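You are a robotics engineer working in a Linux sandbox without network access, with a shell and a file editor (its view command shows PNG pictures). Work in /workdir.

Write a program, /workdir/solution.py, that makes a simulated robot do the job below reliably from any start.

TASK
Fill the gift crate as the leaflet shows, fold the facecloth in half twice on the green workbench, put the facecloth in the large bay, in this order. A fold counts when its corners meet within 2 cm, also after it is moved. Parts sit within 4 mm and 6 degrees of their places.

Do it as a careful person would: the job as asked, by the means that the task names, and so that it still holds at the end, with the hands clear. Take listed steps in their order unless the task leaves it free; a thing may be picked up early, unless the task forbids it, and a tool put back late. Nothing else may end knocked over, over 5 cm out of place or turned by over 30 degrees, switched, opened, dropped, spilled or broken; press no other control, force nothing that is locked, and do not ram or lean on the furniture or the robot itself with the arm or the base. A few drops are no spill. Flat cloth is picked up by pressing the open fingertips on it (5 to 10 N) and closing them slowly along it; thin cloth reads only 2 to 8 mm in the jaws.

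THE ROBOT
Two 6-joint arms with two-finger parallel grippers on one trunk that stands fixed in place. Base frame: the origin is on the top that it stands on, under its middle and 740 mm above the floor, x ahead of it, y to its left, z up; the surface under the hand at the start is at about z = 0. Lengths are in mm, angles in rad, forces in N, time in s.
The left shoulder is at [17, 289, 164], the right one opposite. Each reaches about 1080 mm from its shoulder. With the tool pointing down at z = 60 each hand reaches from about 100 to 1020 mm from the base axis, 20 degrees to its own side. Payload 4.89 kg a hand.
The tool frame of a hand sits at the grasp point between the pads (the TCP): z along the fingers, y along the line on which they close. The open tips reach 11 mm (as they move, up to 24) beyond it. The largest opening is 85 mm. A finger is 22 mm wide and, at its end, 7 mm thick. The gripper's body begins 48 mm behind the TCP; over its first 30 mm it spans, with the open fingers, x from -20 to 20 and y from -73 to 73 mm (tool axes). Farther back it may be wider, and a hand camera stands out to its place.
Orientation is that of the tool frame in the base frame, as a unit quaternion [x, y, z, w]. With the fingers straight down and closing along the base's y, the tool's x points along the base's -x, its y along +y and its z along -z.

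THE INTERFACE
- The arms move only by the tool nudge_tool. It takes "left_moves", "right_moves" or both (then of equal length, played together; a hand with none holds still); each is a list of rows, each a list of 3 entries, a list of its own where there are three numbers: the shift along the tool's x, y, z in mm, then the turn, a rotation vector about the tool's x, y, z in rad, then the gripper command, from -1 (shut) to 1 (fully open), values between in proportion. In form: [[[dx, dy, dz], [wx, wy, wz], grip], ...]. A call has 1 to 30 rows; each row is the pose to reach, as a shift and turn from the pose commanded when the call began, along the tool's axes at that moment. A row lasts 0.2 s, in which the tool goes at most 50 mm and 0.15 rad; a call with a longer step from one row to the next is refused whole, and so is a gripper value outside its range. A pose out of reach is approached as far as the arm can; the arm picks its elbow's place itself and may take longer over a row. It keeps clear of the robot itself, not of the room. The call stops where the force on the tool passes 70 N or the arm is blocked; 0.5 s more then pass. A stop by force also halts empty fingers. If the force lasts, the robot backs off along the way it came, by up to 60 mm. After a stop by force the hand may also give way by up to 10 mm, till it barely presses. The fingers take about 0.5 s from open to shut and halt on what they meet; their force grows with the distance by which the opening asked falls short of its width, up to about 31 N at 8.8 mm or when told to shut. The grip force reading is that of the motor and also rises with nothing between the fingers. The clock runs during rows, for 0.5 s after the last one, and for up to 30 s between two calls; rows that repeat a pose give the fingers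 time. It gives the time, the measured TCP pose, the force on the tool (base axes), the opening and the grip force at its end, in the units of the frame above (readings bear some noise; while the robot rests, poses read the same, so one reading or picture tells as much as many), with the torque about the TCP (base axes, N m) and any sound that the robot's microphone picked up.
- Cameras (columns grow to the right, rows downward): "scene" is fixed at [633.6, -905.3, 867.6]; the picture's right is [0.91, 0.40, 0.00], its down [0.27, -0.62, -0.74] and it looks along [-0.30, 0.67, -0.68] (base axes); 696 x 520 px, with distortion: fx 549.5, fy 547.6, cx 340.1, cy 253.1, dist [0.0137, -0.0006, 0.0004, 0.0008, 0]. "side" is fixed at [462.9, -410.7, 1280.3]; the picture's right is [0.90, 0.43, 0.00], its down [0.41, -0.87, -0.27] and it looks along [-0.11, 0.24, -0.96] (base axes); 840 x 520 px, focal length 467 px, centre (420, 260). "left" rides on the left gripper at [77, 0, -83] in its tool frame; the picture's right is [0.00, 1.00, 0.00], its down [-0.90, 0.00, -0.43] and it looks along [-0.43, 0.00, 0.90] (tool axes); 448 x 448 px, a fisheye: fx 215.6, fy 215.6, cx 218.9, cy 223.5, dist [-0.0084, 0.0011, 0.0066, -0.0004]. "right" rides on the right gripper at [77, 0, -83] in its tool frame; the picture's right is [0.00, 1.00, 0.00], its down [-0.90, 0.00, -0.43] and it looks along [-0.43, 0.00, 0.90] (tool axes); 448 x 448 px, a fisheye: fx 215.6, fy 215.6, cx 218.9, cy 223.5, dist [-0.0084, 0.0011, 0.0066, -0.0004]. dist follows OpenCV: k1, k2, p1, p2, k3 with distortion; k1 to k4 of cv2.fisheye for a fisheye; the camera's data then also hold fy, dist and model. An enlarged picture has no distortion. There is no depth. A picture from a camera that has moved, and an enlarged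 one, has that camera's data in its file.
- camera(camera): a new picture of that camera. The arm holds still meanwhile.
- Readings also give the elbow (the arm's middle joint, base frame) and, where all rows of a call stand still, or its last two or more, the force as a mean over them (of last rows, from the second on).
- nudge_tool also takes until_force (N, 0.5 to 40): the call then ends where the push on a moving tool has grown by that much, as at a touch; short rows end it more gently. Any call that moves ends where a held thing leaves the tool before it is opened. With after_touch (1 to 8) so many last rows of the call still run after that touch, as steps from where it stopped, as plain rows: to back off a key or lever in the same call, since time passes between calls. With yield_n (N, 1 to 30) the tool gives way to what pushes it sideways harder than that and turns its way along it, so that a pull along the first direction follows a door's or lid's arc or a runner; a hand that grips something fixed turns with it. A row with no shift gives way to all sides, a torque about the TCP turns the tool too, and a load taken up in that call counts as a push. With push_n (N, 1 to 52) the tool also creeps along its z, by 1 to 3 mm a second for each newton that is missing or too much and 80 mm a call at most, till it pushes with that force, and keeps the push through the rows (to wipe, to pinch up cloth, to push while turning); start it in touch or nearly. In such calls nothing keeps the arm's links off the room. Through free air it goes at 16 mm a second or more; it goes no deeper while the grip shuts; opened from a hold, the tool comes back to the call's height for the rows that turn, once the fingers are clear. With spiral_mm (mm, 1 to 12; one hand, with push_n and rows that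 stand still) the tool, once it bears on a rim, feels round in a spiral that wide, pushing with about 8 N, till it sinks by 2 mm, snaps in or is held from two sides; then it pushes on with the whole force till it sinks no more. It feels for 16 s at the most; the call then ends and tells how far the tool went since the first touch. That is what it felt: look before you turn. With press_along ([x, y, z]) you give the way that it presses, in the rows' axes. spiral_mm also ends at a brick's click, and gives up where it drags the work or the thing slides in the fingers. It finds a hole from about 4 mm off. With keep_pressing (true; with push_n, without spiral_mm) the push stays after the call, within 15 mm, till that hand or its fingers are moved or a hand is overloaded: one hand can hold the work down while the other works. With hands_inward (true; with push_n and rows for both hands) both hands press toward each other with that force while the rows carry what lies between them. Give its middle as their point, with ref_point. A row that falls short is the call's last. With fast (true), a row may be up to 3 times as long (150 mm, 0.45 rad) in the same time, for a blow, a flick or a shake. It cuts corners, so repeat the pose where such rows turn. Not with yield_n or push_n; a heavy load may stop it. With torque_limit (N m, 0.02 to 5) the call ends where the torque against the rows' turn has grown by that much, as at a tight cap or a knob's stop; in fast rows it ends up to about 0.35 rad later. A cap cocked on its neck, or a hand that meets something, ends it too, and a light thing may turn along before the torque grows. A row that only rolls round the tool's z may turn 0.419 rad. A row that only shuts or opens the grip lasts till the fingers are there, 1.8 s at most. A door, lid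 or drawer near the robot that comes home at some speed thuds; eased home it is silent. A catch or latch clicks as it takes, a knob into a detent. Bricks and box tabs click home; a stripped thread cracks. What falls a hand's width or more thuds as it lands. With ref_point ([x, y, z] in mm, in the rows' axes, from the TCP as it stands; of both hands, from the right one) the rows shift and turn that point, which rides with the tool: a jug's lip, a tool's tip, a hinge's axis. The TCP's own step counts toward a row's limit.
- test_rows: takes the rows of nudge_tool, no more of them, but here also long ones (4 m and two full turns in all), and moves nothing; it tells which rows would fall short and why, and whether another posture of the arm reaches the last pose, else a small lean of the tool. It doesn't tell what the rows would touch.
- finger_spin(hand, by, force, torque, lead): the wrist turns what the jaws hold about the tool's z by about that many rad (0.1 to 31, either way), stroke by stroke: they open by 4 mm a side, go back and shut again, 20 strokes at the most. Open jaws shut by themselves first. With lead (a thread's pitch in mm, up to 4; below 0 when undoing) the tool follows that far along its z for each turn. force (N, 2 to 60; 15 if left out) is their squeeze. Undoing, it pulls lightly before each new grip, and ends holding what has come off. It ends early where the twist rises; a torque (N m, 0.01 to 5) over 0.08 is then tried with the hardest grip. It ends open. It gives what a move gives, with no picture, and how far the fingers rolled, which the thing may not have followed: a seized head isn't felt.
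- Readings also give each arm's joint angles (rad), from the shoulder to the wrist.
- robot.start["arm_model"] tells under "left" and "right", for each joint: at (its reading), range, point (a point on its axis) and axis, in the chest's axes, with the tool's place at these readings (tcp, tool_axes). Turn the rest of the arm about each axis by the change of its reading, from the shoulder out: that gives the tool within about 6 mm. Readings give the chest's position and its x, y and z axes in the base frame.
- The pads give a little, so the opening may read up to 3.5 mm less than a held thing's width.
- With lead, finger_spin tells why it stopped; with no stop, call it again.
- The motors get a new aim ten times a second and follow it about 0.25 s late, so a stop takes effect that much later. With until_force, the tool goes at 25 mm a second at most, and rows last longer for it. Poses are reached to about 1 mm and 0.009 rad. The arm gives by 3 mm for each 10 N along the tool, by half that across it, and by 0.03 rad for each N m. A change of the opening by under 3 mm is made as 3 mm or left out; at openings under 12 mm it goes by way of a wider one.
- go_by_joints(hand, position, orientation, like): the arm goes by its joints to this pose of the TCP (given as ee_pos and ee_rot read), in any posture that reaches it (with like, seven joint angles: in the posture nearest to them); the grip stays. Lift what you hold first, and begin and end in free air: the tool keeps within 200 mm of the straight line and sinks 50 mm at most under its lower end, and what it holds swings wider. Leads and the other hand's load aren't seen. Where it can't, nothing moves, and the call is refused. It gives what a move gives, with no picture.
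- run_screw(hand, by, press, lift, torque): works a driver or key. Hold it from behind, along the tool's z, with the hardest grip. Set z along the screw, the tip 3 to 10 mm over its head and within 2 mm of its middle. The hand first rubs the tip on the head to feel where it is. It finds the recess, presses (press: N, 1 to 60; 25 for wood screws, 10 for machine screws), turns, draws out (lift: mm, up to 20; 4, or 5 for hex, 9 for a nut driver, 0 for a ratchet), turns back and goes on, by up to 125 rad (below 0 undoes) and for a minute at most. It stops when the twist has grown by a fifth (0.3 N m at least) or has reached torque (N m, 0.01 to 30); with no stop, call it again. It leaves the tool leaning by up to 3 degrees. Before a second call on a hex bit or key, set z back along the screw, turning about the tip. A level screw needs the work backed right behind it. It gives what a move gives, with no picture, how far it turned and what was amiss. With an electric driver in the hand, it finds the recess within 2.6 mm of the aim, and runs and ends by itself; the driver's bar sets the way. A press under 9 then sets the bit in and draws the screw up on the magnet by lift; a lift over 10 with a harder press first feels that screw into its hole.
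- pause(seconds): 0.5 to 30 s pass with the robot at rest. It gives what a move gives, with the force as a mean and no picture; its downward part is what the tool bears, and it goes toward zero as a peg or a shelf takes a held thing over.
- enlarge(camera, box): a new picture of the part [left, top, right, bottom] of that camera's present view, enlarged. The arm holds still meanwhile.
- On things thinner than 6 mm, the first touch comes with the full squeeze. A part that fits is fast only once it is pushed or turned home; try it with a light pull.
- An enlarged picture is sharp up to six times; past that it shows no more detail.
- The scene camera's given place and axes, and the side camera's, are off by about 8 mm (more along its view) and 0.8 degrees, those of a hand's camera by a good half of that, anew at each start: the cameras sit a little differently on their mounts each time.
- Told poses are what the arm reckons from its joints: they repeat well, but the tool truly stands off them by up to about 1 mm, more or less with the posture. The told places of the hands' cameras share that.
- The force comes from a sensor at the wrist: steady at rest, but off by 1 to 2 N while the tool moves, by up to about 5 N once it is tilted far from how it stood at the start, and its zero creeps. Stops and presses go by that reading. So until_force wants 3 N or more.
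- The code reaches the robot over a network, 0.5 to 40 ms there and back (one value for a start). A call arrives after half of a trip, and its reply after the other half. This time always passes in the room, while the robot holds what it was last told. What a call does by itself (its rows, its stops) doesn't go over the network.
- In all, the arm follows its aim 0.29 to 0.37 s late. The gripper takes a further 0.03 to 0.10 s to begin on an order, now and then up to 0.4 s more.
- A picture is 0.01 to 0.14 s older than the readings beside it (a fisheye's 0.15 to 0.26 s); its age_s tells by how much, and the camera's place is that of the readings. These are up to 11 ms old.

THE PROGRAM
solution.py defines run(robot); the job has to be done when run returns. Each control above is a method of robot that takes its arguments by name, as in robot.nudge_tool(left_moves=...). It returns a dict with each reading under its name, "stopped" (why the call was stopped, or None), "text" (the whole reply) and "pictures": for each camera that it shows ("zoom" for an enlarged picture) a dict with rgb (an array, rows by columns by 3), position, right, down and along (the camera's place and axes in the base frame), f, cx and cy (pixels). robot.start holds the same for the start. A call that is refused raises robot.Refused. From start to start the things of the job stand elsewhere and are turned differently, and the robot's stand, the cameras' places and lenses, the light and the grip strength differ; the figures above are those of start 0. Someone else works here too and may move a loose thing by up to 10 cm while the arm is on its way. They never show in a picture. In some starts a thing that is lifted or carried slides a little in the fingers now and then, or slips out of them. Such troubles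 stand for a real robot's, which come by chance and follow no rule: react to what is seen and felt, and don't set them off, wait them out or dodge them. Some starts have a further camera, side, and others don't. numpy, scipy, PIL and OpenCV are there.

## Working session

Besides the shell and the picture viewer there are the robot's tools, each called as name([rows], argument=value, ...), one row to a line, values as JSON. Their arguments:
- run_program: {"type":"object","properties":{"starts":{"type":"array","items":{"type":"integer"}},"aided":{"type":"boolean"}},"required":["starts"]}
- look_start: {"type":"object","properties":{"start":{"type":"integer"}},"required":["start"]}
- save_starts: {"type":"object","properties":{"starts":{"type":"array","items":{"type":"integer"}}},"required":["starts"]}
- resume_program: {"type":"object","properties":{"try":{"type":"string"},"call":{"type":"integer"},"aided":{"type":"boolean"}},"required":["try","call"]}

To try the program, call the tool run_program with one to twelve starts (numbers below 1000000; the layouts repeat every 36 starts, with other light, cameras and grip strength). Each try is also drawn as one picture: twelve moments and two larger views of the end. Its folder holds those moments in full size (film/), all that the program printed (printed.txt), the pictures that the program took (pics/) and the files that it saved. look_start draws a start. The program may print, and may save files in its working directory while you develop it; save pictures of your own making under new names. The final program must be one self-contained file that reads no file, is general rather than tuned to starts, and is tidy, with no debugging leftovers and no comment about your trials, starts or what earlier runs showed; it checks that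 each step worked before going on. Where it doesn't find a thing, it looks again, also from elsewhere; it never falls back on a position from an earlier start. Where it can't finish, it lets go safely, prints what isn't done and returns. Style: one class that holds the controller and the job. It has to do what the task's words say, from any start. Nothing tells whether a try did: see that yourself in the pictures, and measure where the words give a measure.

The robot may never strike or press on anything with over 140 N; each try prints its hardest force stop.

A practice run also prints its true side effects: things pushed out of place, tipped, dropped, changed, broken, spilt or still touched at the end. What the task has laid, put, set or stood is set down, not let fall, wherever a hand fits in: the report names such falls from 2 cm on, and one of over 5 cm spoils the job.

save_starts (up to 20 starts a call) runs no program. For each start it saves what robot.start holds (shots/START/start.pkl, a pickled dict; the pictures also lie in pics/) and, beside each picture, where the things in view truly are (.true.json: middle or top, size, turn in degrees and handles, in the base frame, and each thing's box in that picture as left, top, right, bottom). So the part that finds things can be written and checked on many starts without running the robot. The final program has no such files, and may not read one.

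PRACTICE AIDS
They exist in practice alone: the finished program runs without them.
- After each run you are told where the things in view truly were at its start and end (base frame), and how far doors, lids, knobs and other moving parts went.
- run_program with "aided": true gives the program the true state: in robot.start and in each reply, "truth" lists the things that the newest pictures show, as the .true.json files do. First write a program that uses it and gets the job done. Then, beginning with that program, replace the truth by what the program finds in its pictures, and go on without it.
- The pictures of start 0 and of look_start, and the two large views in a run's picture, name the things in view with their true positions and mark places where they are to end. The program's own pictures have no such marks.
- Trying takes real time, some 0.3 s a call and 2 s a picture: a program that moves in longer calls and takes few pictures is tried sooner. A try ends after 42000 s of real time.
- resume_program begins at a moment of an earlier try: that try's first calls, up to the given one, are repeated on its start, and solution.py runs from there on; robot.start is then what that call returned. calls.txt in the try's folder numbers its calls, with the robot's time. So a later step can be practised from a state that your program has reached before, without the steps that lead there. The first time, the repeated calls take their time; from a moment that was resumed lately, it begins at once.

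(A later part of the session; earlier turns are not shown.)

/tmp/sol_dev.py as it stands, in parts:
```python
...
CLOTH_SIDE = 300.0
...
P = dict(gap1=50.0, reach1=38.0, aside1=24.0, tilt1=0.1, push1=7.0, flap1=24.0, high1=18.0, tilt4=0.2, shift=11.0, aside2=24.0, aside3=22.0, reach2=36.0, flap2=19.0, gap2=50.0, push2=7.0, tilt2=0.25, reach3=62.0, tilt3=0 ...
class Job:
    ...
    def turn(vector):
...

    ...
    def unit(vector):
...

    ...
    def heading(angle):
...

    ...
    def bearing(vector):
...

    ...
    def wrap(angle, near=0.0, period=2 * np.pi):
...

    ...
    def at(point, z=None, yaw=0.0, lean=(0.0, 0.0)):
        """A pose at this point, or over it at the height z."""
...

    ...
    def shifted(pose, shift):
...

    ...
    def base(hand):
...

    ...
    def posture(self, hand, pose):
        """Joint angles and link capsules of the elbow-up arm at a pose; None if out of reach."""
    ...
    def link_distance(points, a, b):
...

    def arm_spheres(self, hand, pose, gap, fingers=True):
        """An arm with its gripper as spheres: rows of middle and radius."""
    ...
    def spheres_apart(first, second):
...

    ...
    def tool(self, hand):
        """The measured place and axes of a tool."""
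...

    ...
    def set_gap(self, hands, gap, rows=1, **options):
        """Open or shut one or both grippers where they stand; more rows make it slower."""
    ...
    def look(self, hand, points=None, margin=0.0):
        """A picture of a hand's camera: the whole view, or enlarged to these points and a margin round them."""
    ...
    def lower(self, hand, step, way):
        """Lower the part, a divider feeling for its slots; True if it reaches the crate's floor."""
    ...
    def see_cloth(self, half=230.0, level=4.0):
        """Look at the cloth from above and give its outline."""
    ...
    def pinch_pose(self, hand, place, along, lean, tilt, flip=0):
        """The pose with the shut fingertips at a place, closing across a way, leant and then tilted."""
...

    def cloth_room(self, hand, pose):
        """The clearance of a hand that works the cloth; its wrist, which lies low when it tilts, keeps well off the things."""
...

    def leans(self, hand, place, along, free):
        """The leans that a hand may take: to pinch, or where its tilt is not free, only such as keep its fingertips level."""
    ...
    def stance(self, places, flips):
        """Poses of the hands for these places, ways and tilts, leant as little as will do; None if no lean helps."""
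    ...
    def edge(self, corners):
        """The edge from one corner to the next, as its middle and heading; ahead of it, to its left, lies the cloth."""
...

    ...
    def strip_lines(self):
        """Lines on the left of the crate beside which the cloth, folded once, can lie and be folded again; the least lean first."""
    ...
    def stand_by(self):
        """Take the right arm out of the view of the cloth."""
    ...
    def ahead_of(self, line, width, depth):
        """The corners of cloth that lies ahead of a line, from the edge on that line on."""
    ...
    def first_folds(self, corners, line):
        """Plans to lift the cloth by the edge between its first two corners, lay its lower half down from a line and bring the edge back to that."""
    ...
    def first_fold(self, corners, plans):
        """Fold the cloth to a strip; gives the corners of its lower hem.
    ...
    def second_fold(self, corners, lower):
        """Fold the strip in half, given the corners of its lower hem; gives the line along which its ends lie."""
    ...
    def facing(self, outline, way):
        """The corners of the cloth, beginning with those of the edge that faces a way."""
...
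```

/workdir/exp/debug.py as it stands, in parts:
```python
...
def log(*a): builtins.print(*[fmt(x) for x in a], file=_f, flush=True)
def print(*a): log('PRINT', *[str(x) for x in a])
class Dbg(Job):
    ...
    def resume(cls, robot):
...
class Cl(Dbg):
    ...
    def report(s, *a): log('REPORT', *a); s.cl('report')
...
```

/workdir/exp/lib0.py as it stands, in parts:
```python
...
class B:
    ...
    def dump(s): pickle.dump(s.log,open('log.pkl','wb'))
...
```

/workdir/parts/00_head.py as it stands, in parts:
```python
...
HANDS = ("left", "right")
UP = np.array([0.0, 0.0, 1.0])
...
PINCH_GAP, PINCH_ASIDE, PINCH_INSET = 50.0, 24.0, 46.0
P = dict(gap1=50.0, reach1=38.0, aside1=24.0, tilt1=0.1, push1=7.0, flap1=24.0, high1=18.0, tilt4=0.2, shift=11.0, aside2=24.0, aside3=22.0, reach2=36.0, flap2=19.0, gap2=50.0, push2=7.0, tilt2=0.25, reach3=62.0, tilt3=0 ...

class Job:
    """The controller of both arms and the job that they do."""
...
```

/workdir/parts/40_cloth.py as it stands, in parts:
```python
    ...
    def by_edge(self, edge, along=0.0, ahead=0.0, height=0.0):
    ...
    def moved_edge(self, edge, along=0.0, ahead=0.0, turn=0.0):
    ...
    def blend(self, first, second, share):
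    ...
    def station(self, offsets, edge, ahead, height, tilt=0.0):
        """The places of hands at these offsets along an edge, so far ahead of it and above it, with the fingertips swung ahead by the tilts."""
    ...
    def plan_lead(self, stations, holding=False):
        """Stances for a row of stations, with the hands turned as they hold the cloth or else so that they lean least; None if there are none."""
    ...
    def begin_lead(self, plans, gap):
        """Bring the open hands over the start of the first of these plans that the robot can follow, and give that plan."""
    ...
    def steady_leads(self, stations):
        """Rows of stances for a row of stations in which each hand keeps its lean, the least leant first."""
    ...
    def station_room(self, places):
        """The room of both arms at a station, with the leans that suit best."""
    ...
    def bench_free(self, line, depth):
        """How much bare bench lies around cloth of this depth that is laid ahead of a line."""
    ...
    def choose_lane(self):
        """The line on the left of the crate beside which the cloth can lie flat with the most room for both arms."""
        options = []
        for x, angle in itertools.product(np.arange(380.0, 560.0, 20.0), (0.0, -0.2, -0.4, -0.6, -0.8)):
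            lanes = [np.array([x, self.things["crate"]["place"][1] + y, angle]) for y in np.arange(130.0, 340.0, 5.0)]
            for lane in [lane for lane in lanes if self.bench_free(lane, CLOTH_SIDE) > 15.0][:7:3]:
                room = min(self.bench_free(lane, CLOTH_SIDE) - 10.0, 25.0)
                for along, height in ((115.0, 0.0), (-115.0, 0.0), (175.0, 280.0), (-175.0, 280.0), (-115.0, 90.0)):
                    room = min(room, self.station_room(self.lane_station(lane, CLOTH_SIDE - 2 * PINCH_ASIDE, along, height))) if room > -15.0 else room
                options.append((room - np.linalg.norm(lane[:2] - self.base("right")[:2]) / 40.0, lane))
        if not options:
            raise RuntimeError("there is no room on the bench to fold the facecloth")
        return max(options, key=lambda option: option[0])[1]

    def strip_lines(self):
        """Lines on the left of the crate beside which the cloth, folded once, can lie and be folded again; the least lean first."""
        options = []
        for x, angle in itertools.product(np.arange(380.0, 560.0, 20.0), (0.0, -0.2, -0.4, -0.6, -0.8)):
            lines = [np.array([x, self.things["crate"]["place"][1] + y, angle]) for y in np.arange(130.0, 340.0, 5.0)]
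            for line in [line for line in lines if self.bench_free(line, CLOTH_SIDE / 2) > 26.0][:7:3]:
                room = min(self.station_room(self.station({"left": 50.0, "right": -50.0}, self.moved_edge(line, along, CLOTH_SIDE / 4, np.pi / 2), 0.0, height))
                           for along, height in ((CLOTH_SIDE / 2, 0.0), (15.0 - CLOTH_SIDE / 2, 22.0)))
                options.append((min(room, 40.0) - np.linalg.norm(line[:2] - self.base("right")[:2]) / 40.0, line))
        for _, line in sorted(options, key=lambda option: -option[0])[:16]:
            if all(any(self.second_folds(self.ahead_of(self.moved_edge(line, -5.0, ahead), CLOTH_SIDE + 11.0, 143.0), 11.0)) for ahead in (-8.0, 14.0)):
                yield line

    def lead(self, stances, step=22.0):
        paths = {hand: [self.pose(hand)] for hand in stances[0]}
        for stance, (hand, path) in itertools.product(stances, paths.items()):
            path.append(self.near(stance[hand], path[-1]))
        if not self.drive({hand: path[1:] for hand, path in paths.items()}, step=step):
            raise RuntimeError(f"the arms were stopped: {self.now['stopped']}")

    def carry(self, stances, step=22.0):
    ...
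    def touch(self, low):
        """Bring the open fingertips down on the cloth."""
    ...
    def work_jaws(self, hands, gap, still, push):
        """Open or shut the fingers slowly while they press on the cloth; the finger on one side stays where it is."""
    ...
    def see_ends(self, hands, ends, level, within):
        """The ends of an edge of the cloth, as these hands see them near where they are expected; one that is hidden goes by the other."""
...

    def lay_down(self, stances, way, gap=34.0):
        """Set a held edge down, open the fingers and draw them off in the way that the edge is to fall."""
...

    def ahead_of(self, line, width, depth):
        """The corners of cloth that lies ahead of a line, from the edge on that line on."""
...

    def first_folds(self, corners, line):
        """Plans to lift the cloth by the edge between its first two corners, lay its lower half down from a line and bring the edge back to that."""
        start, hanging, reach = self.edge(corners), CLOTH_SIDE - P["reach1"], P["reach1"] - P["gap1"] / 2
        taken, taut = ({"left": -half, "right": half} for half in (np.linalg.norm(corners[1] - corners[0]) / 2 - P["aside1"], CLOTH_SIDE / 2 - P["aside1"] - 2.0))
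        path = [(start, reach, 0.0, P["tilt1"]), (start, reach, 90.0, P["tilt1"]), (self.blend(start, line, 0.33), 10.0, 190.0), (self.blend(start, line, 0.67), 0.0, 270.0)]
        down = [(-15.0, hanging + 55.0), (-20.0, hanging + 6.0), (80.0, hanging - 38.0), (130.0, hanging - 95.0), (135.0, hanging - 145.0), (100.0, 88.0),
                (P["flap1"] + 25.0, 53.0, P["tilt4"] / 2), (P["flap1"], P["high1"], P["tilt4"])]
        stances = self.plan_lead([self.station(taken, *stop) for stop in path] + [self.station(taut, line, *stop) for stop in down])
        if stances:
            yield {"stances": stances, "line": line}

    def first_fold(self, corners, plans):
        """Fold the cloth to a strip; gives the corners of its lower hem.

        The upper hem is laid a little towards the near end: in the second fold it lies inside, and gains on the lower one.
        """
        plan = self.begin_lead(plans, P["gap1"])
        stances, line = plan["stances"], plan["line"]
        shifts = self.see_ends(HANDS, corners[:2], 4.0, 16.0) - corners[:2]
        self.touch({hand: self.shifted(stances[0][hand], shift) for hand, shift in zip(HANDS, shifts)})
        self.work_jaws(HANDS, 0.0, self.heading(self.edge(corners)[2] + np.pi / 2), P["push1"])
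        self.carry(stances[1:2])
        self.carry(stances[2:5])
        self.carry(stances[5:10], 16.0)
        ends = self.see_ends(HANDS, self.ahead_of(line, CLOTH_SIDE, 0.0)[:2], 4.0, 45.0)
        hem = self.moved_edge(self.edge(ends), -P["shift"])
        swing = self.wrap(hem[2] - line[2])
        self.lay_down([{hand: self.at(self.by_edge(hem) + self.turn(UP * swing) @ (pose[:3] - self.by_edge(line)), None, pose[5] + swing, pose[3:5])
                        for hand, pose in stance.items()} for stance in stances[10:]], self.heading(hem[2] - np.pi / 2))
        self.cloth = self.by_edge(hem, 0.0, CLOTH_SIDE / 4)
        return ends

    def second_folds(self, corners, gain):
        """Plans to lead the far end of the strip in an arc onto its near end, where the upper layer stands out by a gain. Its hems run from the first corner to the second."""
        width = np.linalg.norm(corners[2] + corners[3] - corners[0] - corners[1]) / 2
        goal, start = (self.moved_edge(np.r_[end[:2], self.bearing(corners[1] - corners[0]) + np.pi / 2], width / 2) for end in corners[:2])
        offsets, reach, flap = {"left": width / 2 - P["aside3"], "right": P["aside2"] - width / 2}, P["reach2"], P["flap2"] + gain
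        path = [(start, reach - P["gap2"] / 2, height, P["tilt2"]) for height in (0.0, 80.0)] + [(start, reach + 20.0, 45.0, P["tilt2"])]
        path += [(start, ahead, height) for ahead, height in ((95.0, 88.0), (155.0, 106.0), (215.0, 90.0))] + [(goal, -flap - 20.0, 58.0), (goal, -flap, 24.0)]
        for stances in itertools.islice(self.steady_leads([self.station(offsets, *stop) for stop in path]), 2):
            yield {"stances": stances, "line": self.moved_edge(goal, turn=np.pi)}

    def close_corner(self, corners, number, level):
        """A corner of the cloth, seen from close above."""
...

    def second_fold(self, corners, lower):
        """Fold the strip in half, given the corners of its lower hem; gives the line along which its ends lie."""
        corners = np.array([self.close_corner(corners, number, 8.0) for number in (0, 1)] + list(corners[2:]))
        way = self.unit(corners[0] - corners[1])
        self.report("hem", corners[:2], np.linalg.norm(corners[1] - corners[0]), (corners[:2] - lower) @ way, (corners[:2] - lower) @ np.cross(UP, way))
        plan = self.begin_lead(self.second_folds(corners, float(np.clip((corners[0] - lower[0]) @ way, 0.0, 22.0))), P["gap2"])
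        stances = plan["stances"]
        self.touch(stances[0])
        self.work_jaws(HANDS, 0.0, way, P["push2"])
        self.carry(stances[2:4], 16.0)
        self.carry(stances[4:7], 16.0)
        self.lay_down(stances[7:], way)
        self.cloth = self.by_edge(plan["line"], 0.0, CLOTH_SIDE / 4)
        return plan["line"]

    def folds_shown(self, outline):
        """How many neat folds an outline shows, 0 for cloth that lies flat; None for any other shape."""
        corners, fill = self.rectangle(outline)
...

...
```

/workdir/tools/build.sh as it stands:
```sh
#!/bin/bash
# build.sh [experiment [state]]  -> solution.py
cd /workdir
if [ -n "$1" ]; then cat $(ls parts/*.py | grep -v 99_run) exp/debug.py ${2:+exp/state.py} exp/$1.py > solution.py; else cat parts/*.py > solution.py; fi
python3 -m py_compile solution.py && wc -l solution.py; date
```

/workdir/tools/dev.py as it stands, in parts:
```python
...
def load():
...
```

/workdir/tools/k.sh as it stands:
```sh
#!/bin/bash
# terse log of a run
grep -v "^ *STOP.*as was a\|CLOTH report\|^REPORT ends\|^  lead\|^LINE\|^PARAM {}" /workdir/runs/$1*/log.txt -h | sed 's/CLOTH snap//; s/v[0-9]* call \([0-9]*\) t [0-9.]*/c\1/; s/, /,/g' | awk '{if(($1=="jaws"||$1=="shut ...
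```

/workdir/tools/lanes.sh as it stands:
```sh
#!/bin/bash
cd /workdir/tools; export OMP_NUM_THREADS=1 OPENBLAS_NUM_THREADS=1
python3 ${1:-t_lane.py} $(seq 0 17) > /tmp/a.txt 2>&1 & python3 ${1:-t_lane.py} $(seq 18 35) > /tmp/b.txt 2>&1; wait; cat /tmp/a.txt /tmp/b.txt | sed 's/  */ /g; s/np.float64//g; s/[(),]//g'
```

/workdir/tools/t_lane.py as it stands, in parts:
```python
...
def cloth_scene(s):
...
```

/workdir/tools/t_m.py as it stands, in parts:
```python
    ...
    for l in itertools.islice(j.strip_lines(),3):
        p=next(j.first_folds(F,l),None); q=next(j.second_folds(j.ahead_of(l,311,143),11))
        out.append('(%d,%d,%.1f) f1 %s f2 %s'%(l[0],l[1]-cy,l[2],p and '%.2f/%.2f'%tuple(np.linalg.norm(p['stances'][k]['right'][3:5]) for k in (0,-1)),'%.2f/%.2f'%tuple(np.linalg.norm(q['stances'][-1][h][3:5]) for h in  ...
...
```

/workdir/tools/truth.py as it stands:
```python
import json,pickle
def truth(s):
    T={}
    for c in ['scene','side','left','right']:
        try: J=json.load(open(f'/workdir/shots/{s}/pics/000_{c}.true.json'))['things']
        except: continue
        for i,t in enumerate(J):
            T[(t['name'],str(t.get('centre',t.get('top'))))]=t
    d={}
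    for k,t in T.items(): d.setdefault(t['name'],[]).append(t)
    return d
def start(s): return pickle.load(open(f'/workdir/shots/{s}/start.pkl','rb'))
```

```bash
cd /workdir; python3 - <<'EOF'
s=open('parts/40_cloth.py').read()
old=s[s.index('        path = [(start, reach - P["gap2"] / 2, height, P["tilt2"])'):s.index('            yield {"stances": stances, "line": self.moved_edge(goal, turn=np.pi)}')]
new='''        path = [(start, reach - P["gap2"] / 2, 0.0), (start, reach - P["gap2"] / 2, 80.0), (start, reach + 20.0, 45.0), (start, 95.0, 88.0), (start, 155.0, 106.0),
                (start, 215.0, 90.0), (goal, -flap - 20.0, 58.0), (goal, -flap, 24.0)]
        for stances in itertools.islice(self.steady_leads([self.station(offsets, *stop, P["tilt2"]) for stop in path]), 2):
'''
s=s.replace(old,new)
s=s.replace('''np.pi / 2), 0.0, height))
                           for along, height in ((CLOTH_SIDE / 2, 0.0), (15.0 - CLOTH_SIDE / 2, 22.0)))''','''np.pi / 2), 0.0, height, P["tilt2"]))
                           for along, height in ((CLOTH_SIDE / 2 - 11.0, 0.0), (19.0 - CLOTH_SIDE / 2, 24.0)))''')
s=s.replace('''        for x, angle in itertools.product(np.arange(380.0, 560.0, 20.0), (0.0, -0.2, -0.4, -0.6, -0.8)):
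            lines =''','''        for x, angle in itertools.product(np.arange(320.0, 520.0, 20.0), (0.0, -0.2, -0.4, -0.6, -0.8)):
            lines =''')
open('parts/40_cloth.py','w').write(s)
EOF
tools/build.sh; sed -i 's/q=next(j.second_folds(j.ahead_of(l,311,143),11))/q=next(j.second_folds(j.ahead_of(j.moved_edge(l,-5),311,143),11))/' tools/t_m.py; timeout 570 tools/lanes.sh t_m.py
```

```text
2010 solution.py
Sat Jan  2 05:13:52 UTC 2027
0 -50 [440. 145. -0.2] 380280-0.6 f1 0.32/0.20 f2 0.39/0.29 6s
Traceback most recent call last:
 File "/workdir/tools/t_m.py" line 11 in <module>
 p=nextj.first_foldsFlNone; q=nextj.second_foldsj.ahead_ofj.moved_edgel-531114311
 ~~~~^^^^^^^^^^^^^^^^^^^^^^^^^^^^^^^^^^^^^^^^^^^^^^^^^^^^^^^^^^^
StopIteration
18 7 [460. 222. -0.2] 420255-0.4 f1 0.10/0.20 f2 0.29/0.29 7s
19 -7 [460. 218. -0.2] 420255-0.4 f1 None f2 0.39/0.25 440255-0.4 f1 None f2 0.29/0.29 440210-0.2 f1 None f2 0.29/0.25 11s
22 -60 [420. 180. -0.4] 380235-0.4 f1 None f2 0.39/0.25 400255-0.4 f1 None f2 0.39/0.25 380280-0.6 f1 None f2 0.51/0.25 10s
23 40 [440. 235. -0.2] 380190-0.2 f1 None f2 0.25/0.29 400265-0.6 f1 None f2 0.29/0.39 400280-0.6 f1 None f2 0.29/0.39 10s
24 -10 [480. 165. 0.] 4002250.0 f1 0.10/0.20 f2 0.25/0.29 7s
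25 -44 [420. 151. -0.2] 380280-0.6 f1 None f2 0.39/0.29 360265-0.6 f1 None f2 0.51/0.25 360205-0.2 f1 None f2 0.51/0.29 10s
26 -95 [400. 170. -0.6] 420255-0.4 f1 None f2 0.29/0.25 440255-0.4 f1 None f2 0.29/0.25 420240-0.4 f1 None f2 0.51/0.29 11s
28 -10 [440. 230. -0.4] 400280-0.6 f1 None f2 0.51/0.25 380265-0.6 f1 None f2 0.51/0.25 420280-0.6 f1 None f2 0.39/0.29 11s
29 -88 [420. 117. -0.2] 400205-0.2 f1 0.18/0.20 f2 0.29/0.25 7s
30 -110 [400. 130. -0.4] 360250-0.4 f1 0.18/0.20 f2 0.29/0.25 6s
31 11 [420. 236. -0.4] 380320-0.8 f1 None f2 0.51/0.25 7s
33 -85 [420. 125. -0.2] 4002100.0 f1 0.18/0.36 f2 0.25/0.29 7s
34 -16 [460. 189. -0.2] 420250-0.4 f1 None f2 0.39/0.25 440250-0.4 f1 None f2 0.29/0.29 440205-0.2 f1 None f2 0.29/0.25 11s
35 -4 [460. 206. -0.2] 400255-0.4 f1 0.10/0.20 f2 0.29/0.29 7s
```

```bash
cd /workdir; cat > tools/t_m4.py <<'EOF'
from t_lane import *
import pickle,os,itertools
def why(j,hand,q):
    P=j.posture(hand,q)
    if P is None: return -99,'reach'
    best=(j.cloth_room(hand,q)+.01,'box')
    for n,cl in j.obstacles.items():
        for k,(a,b,r) in enumerate(P['links']):
            best=min(best,(j.link_distance(cl,a,b).min()-r-(20 if k>2 else 0),("".join(map(str,n)))[:4]+str(k)))
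    return best
for s in map(int,sys.argv[1:]):
    j=cloth_scene(s)
    if j is None: continue
    cy=j.things['crate']['place'][1]; j.lane=pickle.load(open('/tmp/lane%d.pkl'%s,'rb')); F=np.roll(j.ahead_of(j.lane,300,300),1,0)
    def probe(stations):
        out=[]
        for k,st in enumerate(stations):
            if any(j.stance(st,dict(zip(S.HANDS,f))) for f in itertools.product((0,1),repeat=2)): continue
            o='%d:'%k
            for h,(p,a,t) in st.items():
                o+=h[0]+'%d%s '%max(why(j,h,j.pinch_pose(h,p,a,l,t,f)) for l in j.leans(h,p,a,not t.any()) for f in (0,1))
            out.append(o)
        print('   ',out,[f for f in itertools.product((0,1),repeat=2) if j.stances(stations,dict(zip(S.HANDS,f)))]); return None
    j.plan_lead=probe
    for l in itertools.islice(j.strip_lines(),2):
        print(s,int(l[0]),int(l[1]-cy),l[2],end=''); list(j.first_folds(F,l))
EOF
cd tools; export OMP_NUM_THREADS=1; (python3 t_m4.py 1 2 4 19 22 > /tmp/a.txt &  python3 t_m4.py 23 25 26 28 34 > /tmp/b.txt; wait); cat /tmp/a.txt /tmp/b.txt
```

```text
1 380 295 -0.8    ['0:l43box r9mast2 ', '1:l102box r18mast2 '] []
19 420 255 -0.4    ['0:l43box r13mast2 '] []
19 440 255 -0.4    ['0:l43box r13mast2 '] []
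22 380 235 -0.4    ['0:l43box r21mast2 ', '1:l102box r43leaf7 '] []
22 400 255 -0.4    ['0:l43box r21mast2 ', '1:l102box r43leaf7 '] []
23 380 190 -0.2    ['0:l43box r20mast2 ', '1:l82leaf1 r51mast2 '] []
23 400 265 -0.6    ['0:l43box r20mast2 ', '1:l82leaf1 r51mast2 '] []
25 380 280 -0.6    ['0:l40box r23mast2 '] []
25 360 265 -0.6    ['0:l40box r23mast2 '] []
26 420 255 -0.4    ['0:l43box r22mast0 '] []
26 440 255 -0.4    ['0:l43box r22mast0 '] []
28 400 280 -0.6    ['0:l43box r14mast2 '] []
28 380 265 -0.6    ['0:l43box r14mast2 '] []
34 420 250 -0.4    ['0:l43box r18mast2 '] []
34 440 250 -0.4    ['0:l43box r18mast2 '] []
```

```bash
cd /workdir; cat > tools/t_m5.py <<'EOF'
from t_lane import *
import pickle,os,itertools
from scipy.spatial.distance import cdist
for s in map(int,sys.argv[1:]):
    j=cloth_scene(s); j.lane=pickle.load(open('/tmp/lane%d.pkl'%s,'rb')); F=np.roll(j.ahead_of(j.lane,300,300),1,0); e=j.edge(F); out=[]
    for ahead,tilt in ((13,.1),(13,0.001),(43,.1),(73,.1)):
        st=j.station({'left':-126,'right':126},e,ahead,0,tilt); O={}
        for h,(p,a,t) in st.items():
            O[h]=[(l,j.arm_spheres(h,q,50),q) for l in j.leans(h,p,a,False) for f in (0,1) for q in [j.pinch_pose(h,p,a,l,t,f)] if j.cloth_room(h,q)>5]
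        if not all(O.values()): out.append('none'); continue
        d,L,R=max(((j.spheres_apart(a[1],b[1]),a,b) for a in O['left'] for b in O['right']),key=lambda x:x[0])
        D=cdist(L[1][:,:3],R[1][:,:3])-L[1][:,3:]-R[1][:,3]; i,k=np.unravel_index(D.argmin(),D.shape)
        out.append('%d L%.2f R%.2f %s %s'%(d,np.linalg.norm(L[0]),np.linalg.norm(R[0]),L[1][i].round().astype(int),R[1][k].round().astype(int)))
    print(s,j.lane.round(1),F[:2,:2].round().tolist(),*out,sep='\n  ')
EOF
cd tools; python3 t_m5.py 1 19 22 23
```

```text
1
  [440.  246.   -0.4]
  [[419.0, 581.0], [302.0, 304.0]]
  -1 L0.15 R0.30 [168 333 277  74] [282 321 282  43]
  22 L0.15 R0.30 [167 331 305  74] [303 313 284  43]
  25 L0.15 R0.30 [168 332 304  74] [307 311 281  43]
  46 L0.15 R0.15 [163 326 275  74] [314 263 275  43]
19
  [460.  218.   -0.2]
  [[373.0, 542.0], [313.0, 248.0]]
  10 L0.00 R0.30 [287 448 259  43] [326 359 250  43]
  45 L0.00 R0.15 [146 312 277  74] [283 225 277  43]
  64 L0.00 R0.00 [148 314 249  74] [276 186 261  43]
  105 L0.00 R0.15 [145 311 249  74] [294 146 244  43]
22
  [420.  180.   -0.4]
  [[399.0, 515.0], [282.0, 238.0]]
  19 L0.00 R0.15 [142 309 277  74] [243 217 276  43]
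  51 L0.00 R0.00 [148 289 164  62] [285 263 114  34]
  54 L0.00 R0.00 [139 307 277  74] [281 211 264  43]
  82 L0.00 R0.00 [136 305 277  74] [275 162 263  43]
23
  [440.  235.   -0.2]
  [[353.0, 559.0], [293.0, 265.0]]
  17 L0.00 R0.15 [181 318 164  62] [289 264 166  42]
  52 L0.30 R0.30 [151 291 164  62] [284 257 109  34]
  70 L0.30 R0.30 [149 289 164  62] [314 234 160  42]
  102 L0.15 R0.45 [152 291 164  62] [330 231 100  34]
```

```bash
cd /workdir; cat > exp/c19.py <<'EOF'

class Ex(Cl):
    def snap(s, tag):
        if s.snaps:
            super().snap(tag); h = P.get('cam', 0) and 'left' or 'right'; p, A = s.tool(h)
            v = Job.look(s, h, [p + 10 * A[:, 2], p + 70 * A[:, 2]], 45.0); cv2.imwrite('hand%02d_%s.jpg' % (s.k, tag), v['rgb'][:, :, ::-1])
def run(robot):
    s = Ex.resume(robot); s.film = 2
    try:
        s.stand_by(); o = s.see_cloth()
        if s.area > 0.8:
            Q = s.facing(o, -s.heading(s.lane[2]))
            s.first_fold(Q, (p for l in s.strip_lines() for p in s.first_folds(Q, l)))
            s.stand_by(); o = s.see_cloth(level=8.0)
        else: log('STAGE strip'); s.cl('see')
        if not P.get('stop'):
            e = s.edge(s.lower); s.second_fold(s.facing(o, -s.heading(e[2] + np.pi / 2)), s.lower); s.snaps = True; s.snap('end'); s.cl('see')
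    except Exception: log(traceback.format_exc())
    log('END', s.calls, s.now['time_s'])
EOF
sed -i 's/tilt1=0.1,/tilt1=0.001,/' parts/00_head.py; python3 tools/res.py 040_start17:75 && tools/build.sh c19 state; cd tools; python3 t_m.py 17
```

```text
2164 solution.py
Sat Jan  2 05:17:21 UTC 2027
17 -142 [420.   98.   -0.4] (460,190,0.0) f1 0.00/0.49 f2 0.25/0.29 9s
```

resume_program(try="040_start17", call=75, aided=true)

```text
start 17: the program ran to its end; ended at 271 s after 63 calls; force stops 0; side effects: none; picture: runs/048_start17/film.png
truly, at the start (base frame, mm): pine gift crate middle [562.0, -142.0, 20.0], turned 87.0 degrees; long divider middle [476.0, -608.0, 18.0], turned 162.0 degrees; short divider middle [649.0, -390.0, 26.0], turned 90.0 degrees; short divider middle [583.0, -390.0, 26.0], turned 90.0 degrees; short divider middle [517.0, -390.0, 26.0], turned 90.0 degrees; short divider middle [451.0, -390.0, 26.0], turned 90.0 degrees; pink serum bottle middle [319.0, -455.0, 42.0], turned 150.0 degrees; teal toner flask middle [669.0, -625.0, 48.0], turned -161.0 degrees; orange sun lotion bottle middle [658.0, -450.0, 51.0], turned -174.0 degrees; purple night cream jar middle [500.0, -460.0, 36.0], turned 180.0 degrees; blue cleanser bottle middle [600.0, -460.0, 47.0], turned 180.0 degrees; facecloth middle [530.0, 206.0, 24.0], its own corners [[522.0, 131.0, 3.0], [588.0, 218.0, 3.0], [510.0, 361.0, 3.0], [496.0, 124.0, 3.0]], 30% lying open; green workbench top [350.0, -70.0, 0.0], turned 90.0 degrees; large bay top [589.0, -143.0, 5.0], turned 87.0 degrees; board of gift parts middle [550.0, -430.0, 8.0], turned 90.0 degrees; gift set leaflet middle [268.0, -194.0, 133.0], turned 93.0 degrees
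truly, at the end (base frame, mm): pine gift crate middle [562.0, -142.0, 20.0], turned 87.0 degrees; long divider middle [476.0, -608.0, 18.0], turned 162.0 degrees; short divider middle [649.0, -390.0, 26.0], turned 90.0 degrees; short divider middle [583.0, -390.0, 26.0], turned 90.0 degrees; short divider middle [517.0, -390.0, 26.0], turned 90.0 degrees; short divider middle [451.0, -390.0, 26.0], turned 90.0 degrees; pink serum bottle middle [319.0, -455.0, 42.0], turned 150.0 degrees; teal toner flask middle [669.0, -625.0, 48.0], turned -161.0 degrees; orange sun lotion bottle middle [658.0, -450.0, 51.0], turned -174.0 degrees; purple night cream jar middle [500.0, -460.0, 36.0], turned 180.0 degrees; blue cleanser bottle middle [600.0, -460.0, 47.0], turned 180.0 degrees; facecloth middle [354.0, 113.0, 12.0], its own corners [[304.0, 40.0, 26.0], [293.0, 39.0, 3.0], [285.0, 44.0, 7.0], [284.0, 37.0, 15.0]], 27% lying open; green workbench top [350.0, -70.0, 0.0], turned 90.0 degrees; large bay top [589.0, -143.0, 5.0], turned 87.0 degrees; gift set leaflet middle [265.0, -206.0, 133.0], turned 93.0 degrees
```

```bash
cd /workdir; tools/k.sh 048 170; python3 tools/sum.py 048; rm -f view/a.png; python3 tools/mont.py view/a.png 5 0.55 $(ls runs/048_start17/hand*.jpg | head -15)
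```

```text
CLOTH see c77 [[562,45,4],[673,315,6],[408,433,3],[293,158,3]] 1.0 14.0
RECT [[410.0,434.0],[295.0,161.0],[561.0,46.0],[675.0,316.0]] [296.07,289.64,292.09,289.63] 0.98 0.97
STAGE fold1
LEAN 0.0 0.0
    jaws 7.4 [337.7,167.5,27.4,0.0,-0.0,1.17] [-0.8,1.8,6.8] 7.0
 jaws c86 [[563,44,4],[675,316,6],[440,418,6],[326,148,5]] 0.92 18.0
 lead c89 [[526,62,4],[640,334,6],[419,428,91],[305,158,88]] 0.85 104.0
 lead c92 [[588,41,48],[293,42,50],[295,35,320],[589,30,319]] 0.08 331.0
 lead c95 [[587,46,3],[290,47,3],[296,149,91],[588,143,88]] 0.56 103.0
 lead c100 [[587,47,3],[290,40,3],[287,67,32],[574,67,8]] 0.51 43.0
 open c103 [[587,48,3],[290,40,3],[284,53,10],[575,57,12]] 0.52 26.0
LEAFLET MOVED [268.0,-194.0,133.0] [266.0,-201.0,133.0]
STAGE strip
CLOTH see c109 [[587,48,3],[290,40,3],[284,53,10],[574,44,8]] 0.52 26.0
RECT [[284.0,56.0],[585.0,50.0],[585.0,188.0],[285.0,189.0]] [301.13,138.55,299.69,133.19] 0.96 0.49
STAGE fold2
REPORT hem [[290.15,41.19,0.0],[585.84,47.43,0.0]] 295.76 [-1.16,-0.12] [5.3,-1.34]
LEAN 0.29 0.25
    jaws 5.9 [554.9,71.2,28.2,-0.0,0.25,1.59] [2.5,0.7,6.9] 6.6
 jaws c120 [[553,49,7],[290,40,3],[284,53,10],[554,45,18]] 0.48 25.0
LEAFLET MOVED [266.0,-201.0,133.0] [265.0,-206.0,133.0]
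 lead c123 [[492,48,88],[289,40,3],[283,53,10],[490,44,100]] 0.38 105.0
 lead c126 [[331,44,60],[289,40,3],[282,49,8],[329,40,72]] 0.26 76.0
 lead c129 [[311,44,27],[289,40,3],[282,46,8],[308,41,40]] 0.26 44.0
 open c132 [[333,43,25],[293,40,3],[286,45,7],[296,39,37]] 0.26 45.0
STAGE packet
 end c135 [[304,40,26],[293,39,3],[285,44,7],[284,37,15]] 0.27 30.0
CLOTH see c136 [[304,40,26],[293,39,3],[285,44,7],[284,37,15]] 0.27 30.0
END 136 271.2
17:  0.97 !LEAFLET MOVED [268.0, -194.0, 133.0] [266.0, -201.0, 133.0] 
   T-B (4,13) (-13,6) [301 138 299 133] !LEAFLET MOVED [266.0, -201.0, 133.0] [265.0, -206.0, 133.0] | packet (-7,-5) (-18,-4) (1,-6) MAX 20 [] t271.2
```

View /workdir/view/a.png

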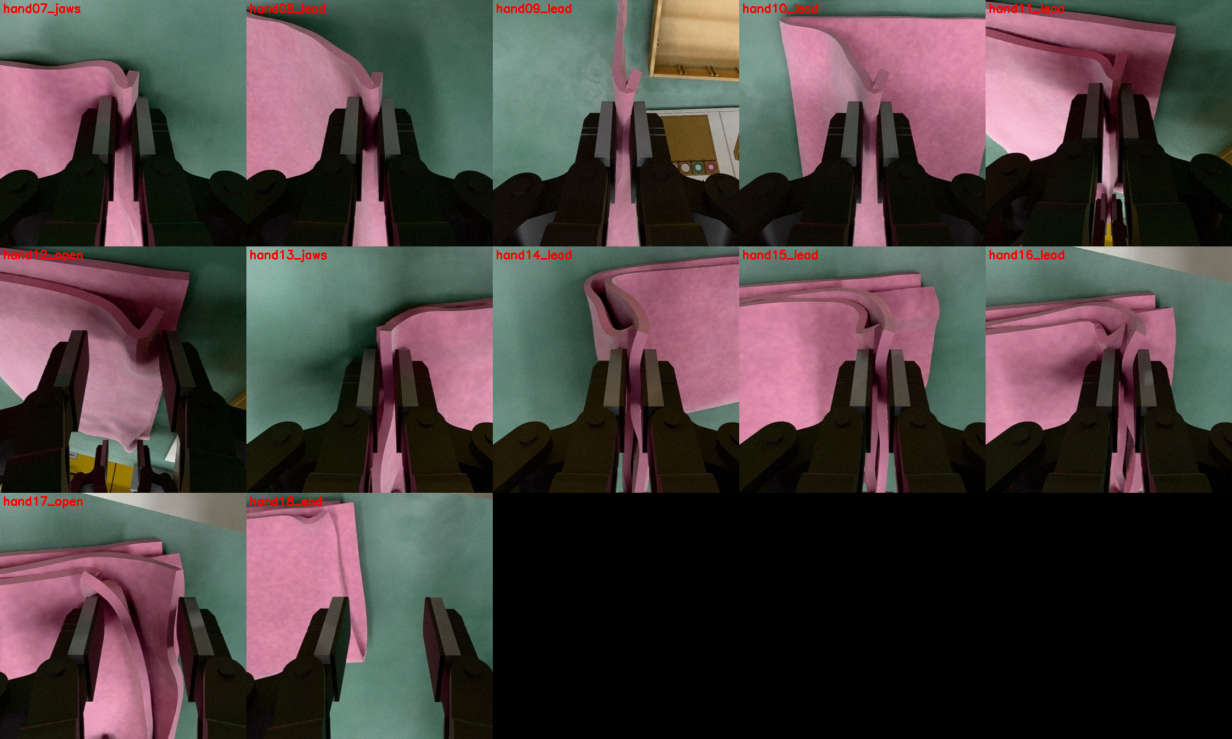

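```bash
cd /workdir
python3 - <<'EOF'
s=open('parts/40_cloth.py').read()
a=s.index('    def lay_down(self'); b=s.index('    def ahead_of(self')
s=s[:a]+'''    def lay_down(self, stances, gap=34.0):
        """Set a held edge down, open the fingers and draw them off by the last two stances."""
        self.carry(stances[:-2], 12.0)
        self.set_gap(list(stances[0]), gap, rows=3)
        self.lead(stances[-2:], 16.0)

'''+s[b:]
a=s.index('    def first_folds(self'); b=s.index('    def close_corner(self')
s=s[:a]+'''    def first_folds(self, corners, line):
        """Plans to lift the cloth by the edge between its first two corners, lay its lower half down from a line and bring the edge back to that."""
        start, hanging, reach, side = self.edge(corners[1::-1]), CLOTH_SIDE - P["reach1"] - 5.0, P["gap1"] / 2 - P["reach1"], np.sign(np.cos(line[2]))
        taken, taut = ({"left": -side * half, "right": side * half} for half in (np.linalg.norm(corners[1] - corners[0]) / 2 - P["aside1"], CLOTH_SIDE / 2 - P["aside1"] - 1.0))
        path = [(start, reach, 0.0), (start, reach, 90.0), (self.blend(start, line, 0.33), -10.0, 190.0), (self.blend(start, line, 0.67), -10.0, 270.0)]
        down = [(-15.0, hanging + 55.0), (-20.0, hanging + 6.0), (80.0, hanging - 38.0), (130.0, hanging - 95.0), (135.0, hanging - 145.0), (100.0, 88.0)]
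        down += [(P["flap1"] + ahead, height, P["tilt4"]) for ahead, height in ((20.0, 52.0), (0.0, P["high1"]), (-22.0, P["high1"] + 14.0), (-26.0, 100.0))]
        stances = self.plan_lead([self.station(taken, *stop) for stop in path] + [self.station(taut, line, *stop) for stop in down])
        if stances:
            yield {"stances": stances, "line": line}

    def first_fold(self, corners, plans):
        """Fold the cloth to a strip; gives the corners of its lower hem.

        The upper hem is laid a little towards the near end: in the second fold it lies inside, and gains on the lower one.
        """
        plan = self.begin_lead(plans, P["gap1"])
        stances, line = plan["stances"], plan["line"]
        side = int(np.sign(np.cos(line[2])))
        shifts = self.see_ends(HANDS[::-side], corners[:2], 4.0, 16.0) - corners[:2]
        self.touch({hand: self.shifted(stances[0][hand], shift) for hand, shift in zip(HANDS[::-side], shifts)})
        self.work_jaws(HANDS, 0.0, self.heading(self.edge(corners)[2] + np.pi / 2), P["push1"])
        self.carry(stances[1:2])
        self.carry(stances[2:5])
        self.carry(stances[5:10], 16.0)
        ends = self.see_ends(HANDS[::side], self.ahead_of(line, CLOTH_SIDE, 0.0)[:2], 4.0, 45.0)
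        hem = self.moved_edge(self.edge(ends), -side * P["shift"])
        swing = self.wrap(hem[2] - line[2])
        self.lay_down([{hand: self.at(self.by_edge(hem) + self.turn(UP * swing) @ (pose[:3] - self.by_edge(line)), None, pose[5] + swing, pose[3:5])
                        for hand, pose in stance.items()} for stance in stances[10:]])
        self.cloth = self.by_edge(hem, 0.0, CLOTH_SIDE / 4)
        return ends

    def second_folds(self, corners, gain):
        """Plans to lead the far end of the strip in an arc onto its near end, where the upper layer stands out by a gain. Its hems run from the first corner to the second."""
        width, side = np.linalg.norm(corners[2] + corners[3] - corners[0] - corners[1]) / 2, int(np.sign((corners[1] - corners[0])[0]))
        goal, start = (self.moved_edge(np.r_[end[:2], self.bearing(corners[1] - corners[0]) + side * np.pi / 2], side * width / 2) for end in corners[:2][::side])
        offsets, reach, flap = {"left": width / 2 - P["aside2"], "right": P["aside2"] - width / 2}, P["reach2"], P["flap2"] + gain
        path = [(start, reach - P["gap2"] / 2, 0.0), (start, reach - P["gap2"] / 2, 80.0), (start, reach + 20.0, 45.0), (start, 95.0, 88.0), (start, 155.0, 106.0), (start, 215.0, 90.0)]
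        path += [(goal, ahead - flap, height) for ahead, height in ((-20.0, 58.0), (0.0, 24.0), (22.0, 38.0), (22.0, 100.0))]
        for stances in itertools.islice(self.steady_leads([self.station(offsets, *stop, P["tilt2"]) for stop in path]), 2):
            yield {"stances": stances, "line": self.moved_edge(goal, turn=np.pi)}

'''+s[b:]
a=s.index('    def second_fold(self'); b=s.index('    def folds_shown(self')
s=s[:a]+'''    def second_fold(self, corners, lower):
        """Fold the strip in half, given the corners of its lower hem; gives the line along which its ends lie."""
        corners = np.array([self.close_corner(corners, number, 8.0) for number in (0, 1)] + list(corners[2:]))
        near = np.argmin(corners[:2, 0])
        way = self.unit(corners[near] - corners[1 - near])
        self.report("hem", corners[:2], np.linalg.norm(corners[1] - corners[0]), (corners[:2] - lower) @ way, (corners[:2] - lower) @ np.cross(UP, way))
        plan = self.begin_lead(self.second_folds(corners, float(np.clip((corners[near] - lower[near]) @ way, 0.0, 22.0))), P["gap2"])
        stances = plan["stances"]
        self.touch(stances[0])
        self.work_jaws(HANDS, 0.0, way, P["push2"])
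        self.carry(stances[2:4], 16.0)
        self.carry(stances[4:7], 16.0)
        self.lay_down(stances[7:])
        self.cloth = self.by_edge(plan["line"], 0.0, CLOTH_SIDE / 4)
        return plan["line"]

'''+s[b:]
a=s.index('    def strip_lines(self'); b=s.index('    def lead(self, stances')
s=s[:a]+'''    def strip_lines(self, side):
        """Lines on the left of the crate along which the hems can lie after the first fold, on its right or left side, with room for the second."""
        options = []
        for x, angle in itertools.product(np.arange(320.0, 520.0, 20.0), (0.0, -0.2, -0.4, -0.6, -0.8)):
            lines = [np.array([x, self.things["crate"]["place"][1] + y, angle]) for y in np.arange(130.0, 340.0, 5.0)]
            for line in [line for line in lines if self.bench_free(line, CLOTH_SIDE / 2) > 26.0][:7:3]:
                room = min(self.station_room(self.station({"left": 50.0, "right": -50.0}, self.moved_edge(line, along, CLOTH_SIDE / 4, np.pi / 2), 0.0, height, P["tilt2"]))
                           for along, height in ((CLOTH_SIDE / 2 - 11.0, 0.0), (-CLOTH_SIDE / 2, 38.0)))
                options.append((min(room, 40.0) - np.linalg.norm(line[:2] - self.base("right")[:2]) / 40.0, line))
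        for _, line in sorted(options, key=lambda option: -option[0])[:16]:
            line = line if side > 0 else self.moved_edge(line, 0.0, 143.0, np.pi)
            if all(any(self.second_folds(self.ahead_of(self.moved_edge(line, -5.0 * side, ahead), CLOTH_SIDE + 11.0, 143.0), 11.0)) for ahead in (-8.0, 3.0, 14.0)):
                yield line

'''+s[b:]
open('parts/40_cloth.py','w').write(s)
EOF
sed -i 's/tilt4=0.2,/tilt4=0.001,/; s/flap1=24.0/flap1=22.0/' parts/00_head.py; tools/build.sh; cat > tools/t_m.py <<'EOF'
from t_lane import *
import pickle,os,itertools
for s in map(int,sys.argv[1:]):
    j=cloth_scene(s)
    if j is None: continue
    t0=time.time()
    if not os.path.exists('/tmp/lane%d.pkl'%s): pickle.dump(j.choose_lane(),open('/tmp/lane%d.pkl'%s,'wb'))
    j.lane=pickle.load(open('/tmp/lane%d.pkl'%s,'rb')); cy=j.things['crate']['place'][1]; out=[]
    for side in (1,-1):
        F=np.roll(j.ahead_of(j.lane,300,300),-side,0); o='|%d nostrip'%side
        for k,l in enumerate(itertools.islice(j.strip_lines(side),4)):
            p=next(j.first_folds(F,l),None); o='|%d nof1'%side
            if p:
                q=next(j.second_folds(j.ahead_of(j.moved_edge(l,-5*side,3),311,143),11))
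                o='|%d #%d %.1f f1 %s f2 %s'%(side,k,l[2],'%.2f/%.2f'%tuple(np.linalg.norm(p['stances'][k]['right'][3:5]) for k in (0,-3)),'%.2f/%.2f'%tuple(np.linalg.norm(q['stances'][-1][h][3:5]) for h in S.HANDS)); break
        out.append(o)
    print(s,round(cy),*out,'%.0fs'%(time.time()-t0),flush=True)
EOF
timeout 570 tools/lanes.sh t_m.py
```

```text
2013 solution.py
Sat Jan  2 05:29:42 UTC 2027
0 -50 |1 #0 -0.6 f1 0.15/0.00 f2 0.39/0.29 |-1 #1 2.5 f1 0.30/0.15 f2 0.51/0.25 19s
1 6 |1 nostrip |-1 nostrip 13s
2 -31 |1 nostrip |-1 nostrip 13s
3 -109 |1 #0 -0.6 f1 0.00/0.00 f2 0.64/0.29 |-1 #0 2.5 f1 0.00/0.00 f2 0.64/0.29 21s
4 58 |1 nostrip |-1 nostrip 11s
8 -36 |1 #1 -0.4 f1 0.00/0.00 f2 0.39/0.25 |-1 #0 2.9 f1 0.30/0.00 f2 0.51/0.29 41s
9 2 |1 #0 -0.4 f1 0.15/0.00 f2 0.25/0.39 |-1 nof1 42s
10 -4 |1 nostrip |-1 nostrip 12s
11 -93 |1 #0 -0.4 f1 0.00/0.00 f2 0.25/0.29 |-1 #0 2.7 f1 0.00/0.00 f2 0.25/0.29 22s
12 -37 |1 #0 -0.6 f1 0.00/0.00 f2 0.29/0.39 |-1 nof1 30s
14 -41 |1 #0 -0.6 f1 0.00/0.00 f2 0.39/0.29 |-1 nof1 33s
15 16 |1 #0 -0.4 f1 0.00/0.00 f2 0.25/0.39 |-1 #2 2.9 f1 0.00/0.30 f2 0.25/0.29 33s
16 -22 |1 #0 -0.6 f1 0.00/0.00 f2 0.64/0.29 |-1 #0 2.7 f1 0.00/0.30 f2 0.29/0.29 22s
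17 -142 |1 #1 -0.2 f1 0.00/0.00 f2 0.29/0.25 |-1 #0 3.1 f1 0.00/0.00 f2 0.29/0.25 31s
18 7 |1 #0 -0.4 f1 0.00/0.00 f2 0.25/0.39 |-1 nof1 29s
19 -7 |1 #0 -0.4 f1 0.00/0.00 f2 0.29/0.29 |-1 #1 2.9 f1 0.00/0.15 f2 0.51/0.29 30s
22 -60 |1 #0 -0.6 f1 0.00/0.00 f2 0.39/0.29 |-1 #1 2.5 f1 0.00/0.15 f2 0.51/0.25 28s
23 40 |1 nostrip |-1 nof1 34s
24 -10 |1 #0 -0.2 f1 0.00/0.00 f2 0.25/0.29 |-1 #0 2.9 f1 0.00/0.30 f2 0.25/0.29 26s
25 -44 |1 #0 -0.6 f1 0.00/0.00 f2 0.29/0.39 |-1 nof1 42s
26 -95 |1 #0 -0.4 f1 0.00/0.00 f2 0.39/0.25 |-1 #0 2.7 f1 0.00/0.00 f2 0.39/0.25 22s
28 -10 |1 #0 -0.6 f1 0.00/0.00 f2 0.39/0.29 |-1 nof1 28s
29 -88 |1 #1 -0.2 f1 0.00/0.00 f2 0.25/0.29 |-1 #0 3.1 f1 0.15/0.00 f2 0.29/0.25 30s
30 -110 |1 #0 -0.6 f1 0.00/0.00 f2 0.29/0.29 |-1 #0 2.5 f1 0.00/0.00 f2 0.29/0.29 21s
31 11 |1 nostrip |-1 nostrip 12s
33 -85 |1 #0 0.0 f1 0.00/0.00 f2 0.25/0.29 |-1 #0 3.1 f1 0.15/0.00 f2 0.25/0.29 25s
34 -16 |1 #0 -0.4 f1 0.00/0.00 f2 0.29/0.29 |-1 #1 2.9 f1 0.15/0.15 f2 0.51/0.29 27s
35 -4 |1 #0 -0.4 f1 0.00/0.00 f2 0.29/0.29 |-1 #3 3.1 f1 0.00/0.15 f2 0.39/0.39 36s
```

```bash
cd /workdir; python3 - <<'EOF'
s=open('exp/c19.py').read()
s=s.replace("Q = s.facing(o, -s.heading(s.lane[2]))","Q = s.facing(o, s.heading(s.lane[2]))").replace("s.strip_lines()","s.strip_lines(1)")
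s=s.replace("""            super().snap(tag); h = P.get('cam', 0) and 'left' or 'right'; p, A = s.tool(h)
""","""            h = P.get('cam', 0) and 'left' or 'right'; p, A = s.tool(h)
            if p[2] > 100 and tag != 'end': return
            super().snap(tag)
""")
open('exp/c19.py','w').write(s)
EOF
python3 tools/res.py 040_start17:75:cam=1 && tools/build.sh c19 state
```

```text
2169 solution.py
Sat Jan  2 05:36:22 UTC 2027
```

resume_program(try="040_start17", call=75, aided=true)

```text
start 17: the program ran to its end; ended at 271 s after 55 calls; force stops 0; side effects: none; picture: runs/049_start17/film.png
truly, at the start (base frame, mm): pine gift crate middle [562.0, -142.0, 20.0], turned 87.0 degrees; long divider middle [476.0, -608.0, 18.0], turned 162.0 degrees; short divider middle [649.0, -390.0, 26.0], turned 90.0 degrees; short divider middle [583.0, -390.0, 26.0], turned 90.0 degrees; short divider middle [517.0, -390.0, 26.0], turned 90.0 degrees; short divider middle [451.0, -390.0, 26.0], turned 90.0 degrees; pink serum bottle middle [319.0, -455.0, 42.0], turned 150.0 degrees; teal toner flask middle [669.0, -625.0, 48.0], turned -161.0 degrees; orange sun lotion bottle middle [658.0, -450.0, 51.0], turned -174.0 degrees; purple night cream jar middle [500.0, -460.0, 36.0], turned 180.0 degrees; blue cleanser bottle middle [600.0, -460.0, 47.0], turned 180.0 degrees; facecloth middle [530.0, 206.0, 24.0], its own corners [[522.0, 131.0, 3.0], [588.0, 218.0, 3.0], [510.0, 361.0, 3.0], [496.0, 124.0, 3.0]], 30% lying open; green workbench top [350.0, -70.0, 0.0], turned 90.0 degrees; large bay top [589.0, -143.0, 5.0], turned 87.0 degrees; board of gift parts middle [550.0, -430.0, 8.0], turned 90.0 degrees; gift set leaflet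 middle [268.0, -194.0, 133.0], turned 93.0 degrees
truly, at the end (base frame, mm): pine gift crate middle [562.0, -142.0, 20.0], turned 87.0 degrees; long divider middle [476.0, -608.0, 18.0], turned 162.0 degrees; short divider middle [649.0, -390.0, 26.0], turned 90.0 degrees; short divider middle [583.0, -390.0, 26.0], turned 90.0 degrees; short divider middle [517.0, -390.0, 26.0], turned 90.0 degrees; short divider middle [451.0, -390.0, 26.0], turned 90.0 degrees; pink serum bottle middle [319.0, -455.0, 42.0], turned 150.0 degrees; teal toner flask middle [669.0, -625.0, 48.0], turned -161.0 degrees; orange sun lotion bottle middle [658.0, -450.0, 51.0], turned -174.0 degrees; purple night cream jar middle [500.0, -460.0, 36.0], turned 180.0 degrees; blue cleanser bottle middle [600.0, -460.0, 47.0], turned 180.0 degrees; facecloth middle [363.0, 114.0, 13.0], its own corners [[314.0, 28.0, 17.0], [299.0, 23.0, 6.0], [310.0, 49.0, 3.0], [297.0, 63.0, 31.0]], 28% lying open; green workbench top [350.0, -70.0, 0.0], turned 90.0 degrees; large bay top [589.0, -143.0, 5.0], turned 87.0 degrees; gift set leaflet middle [268.0, -199.0, 133.0], turned 93.0 degrees
```

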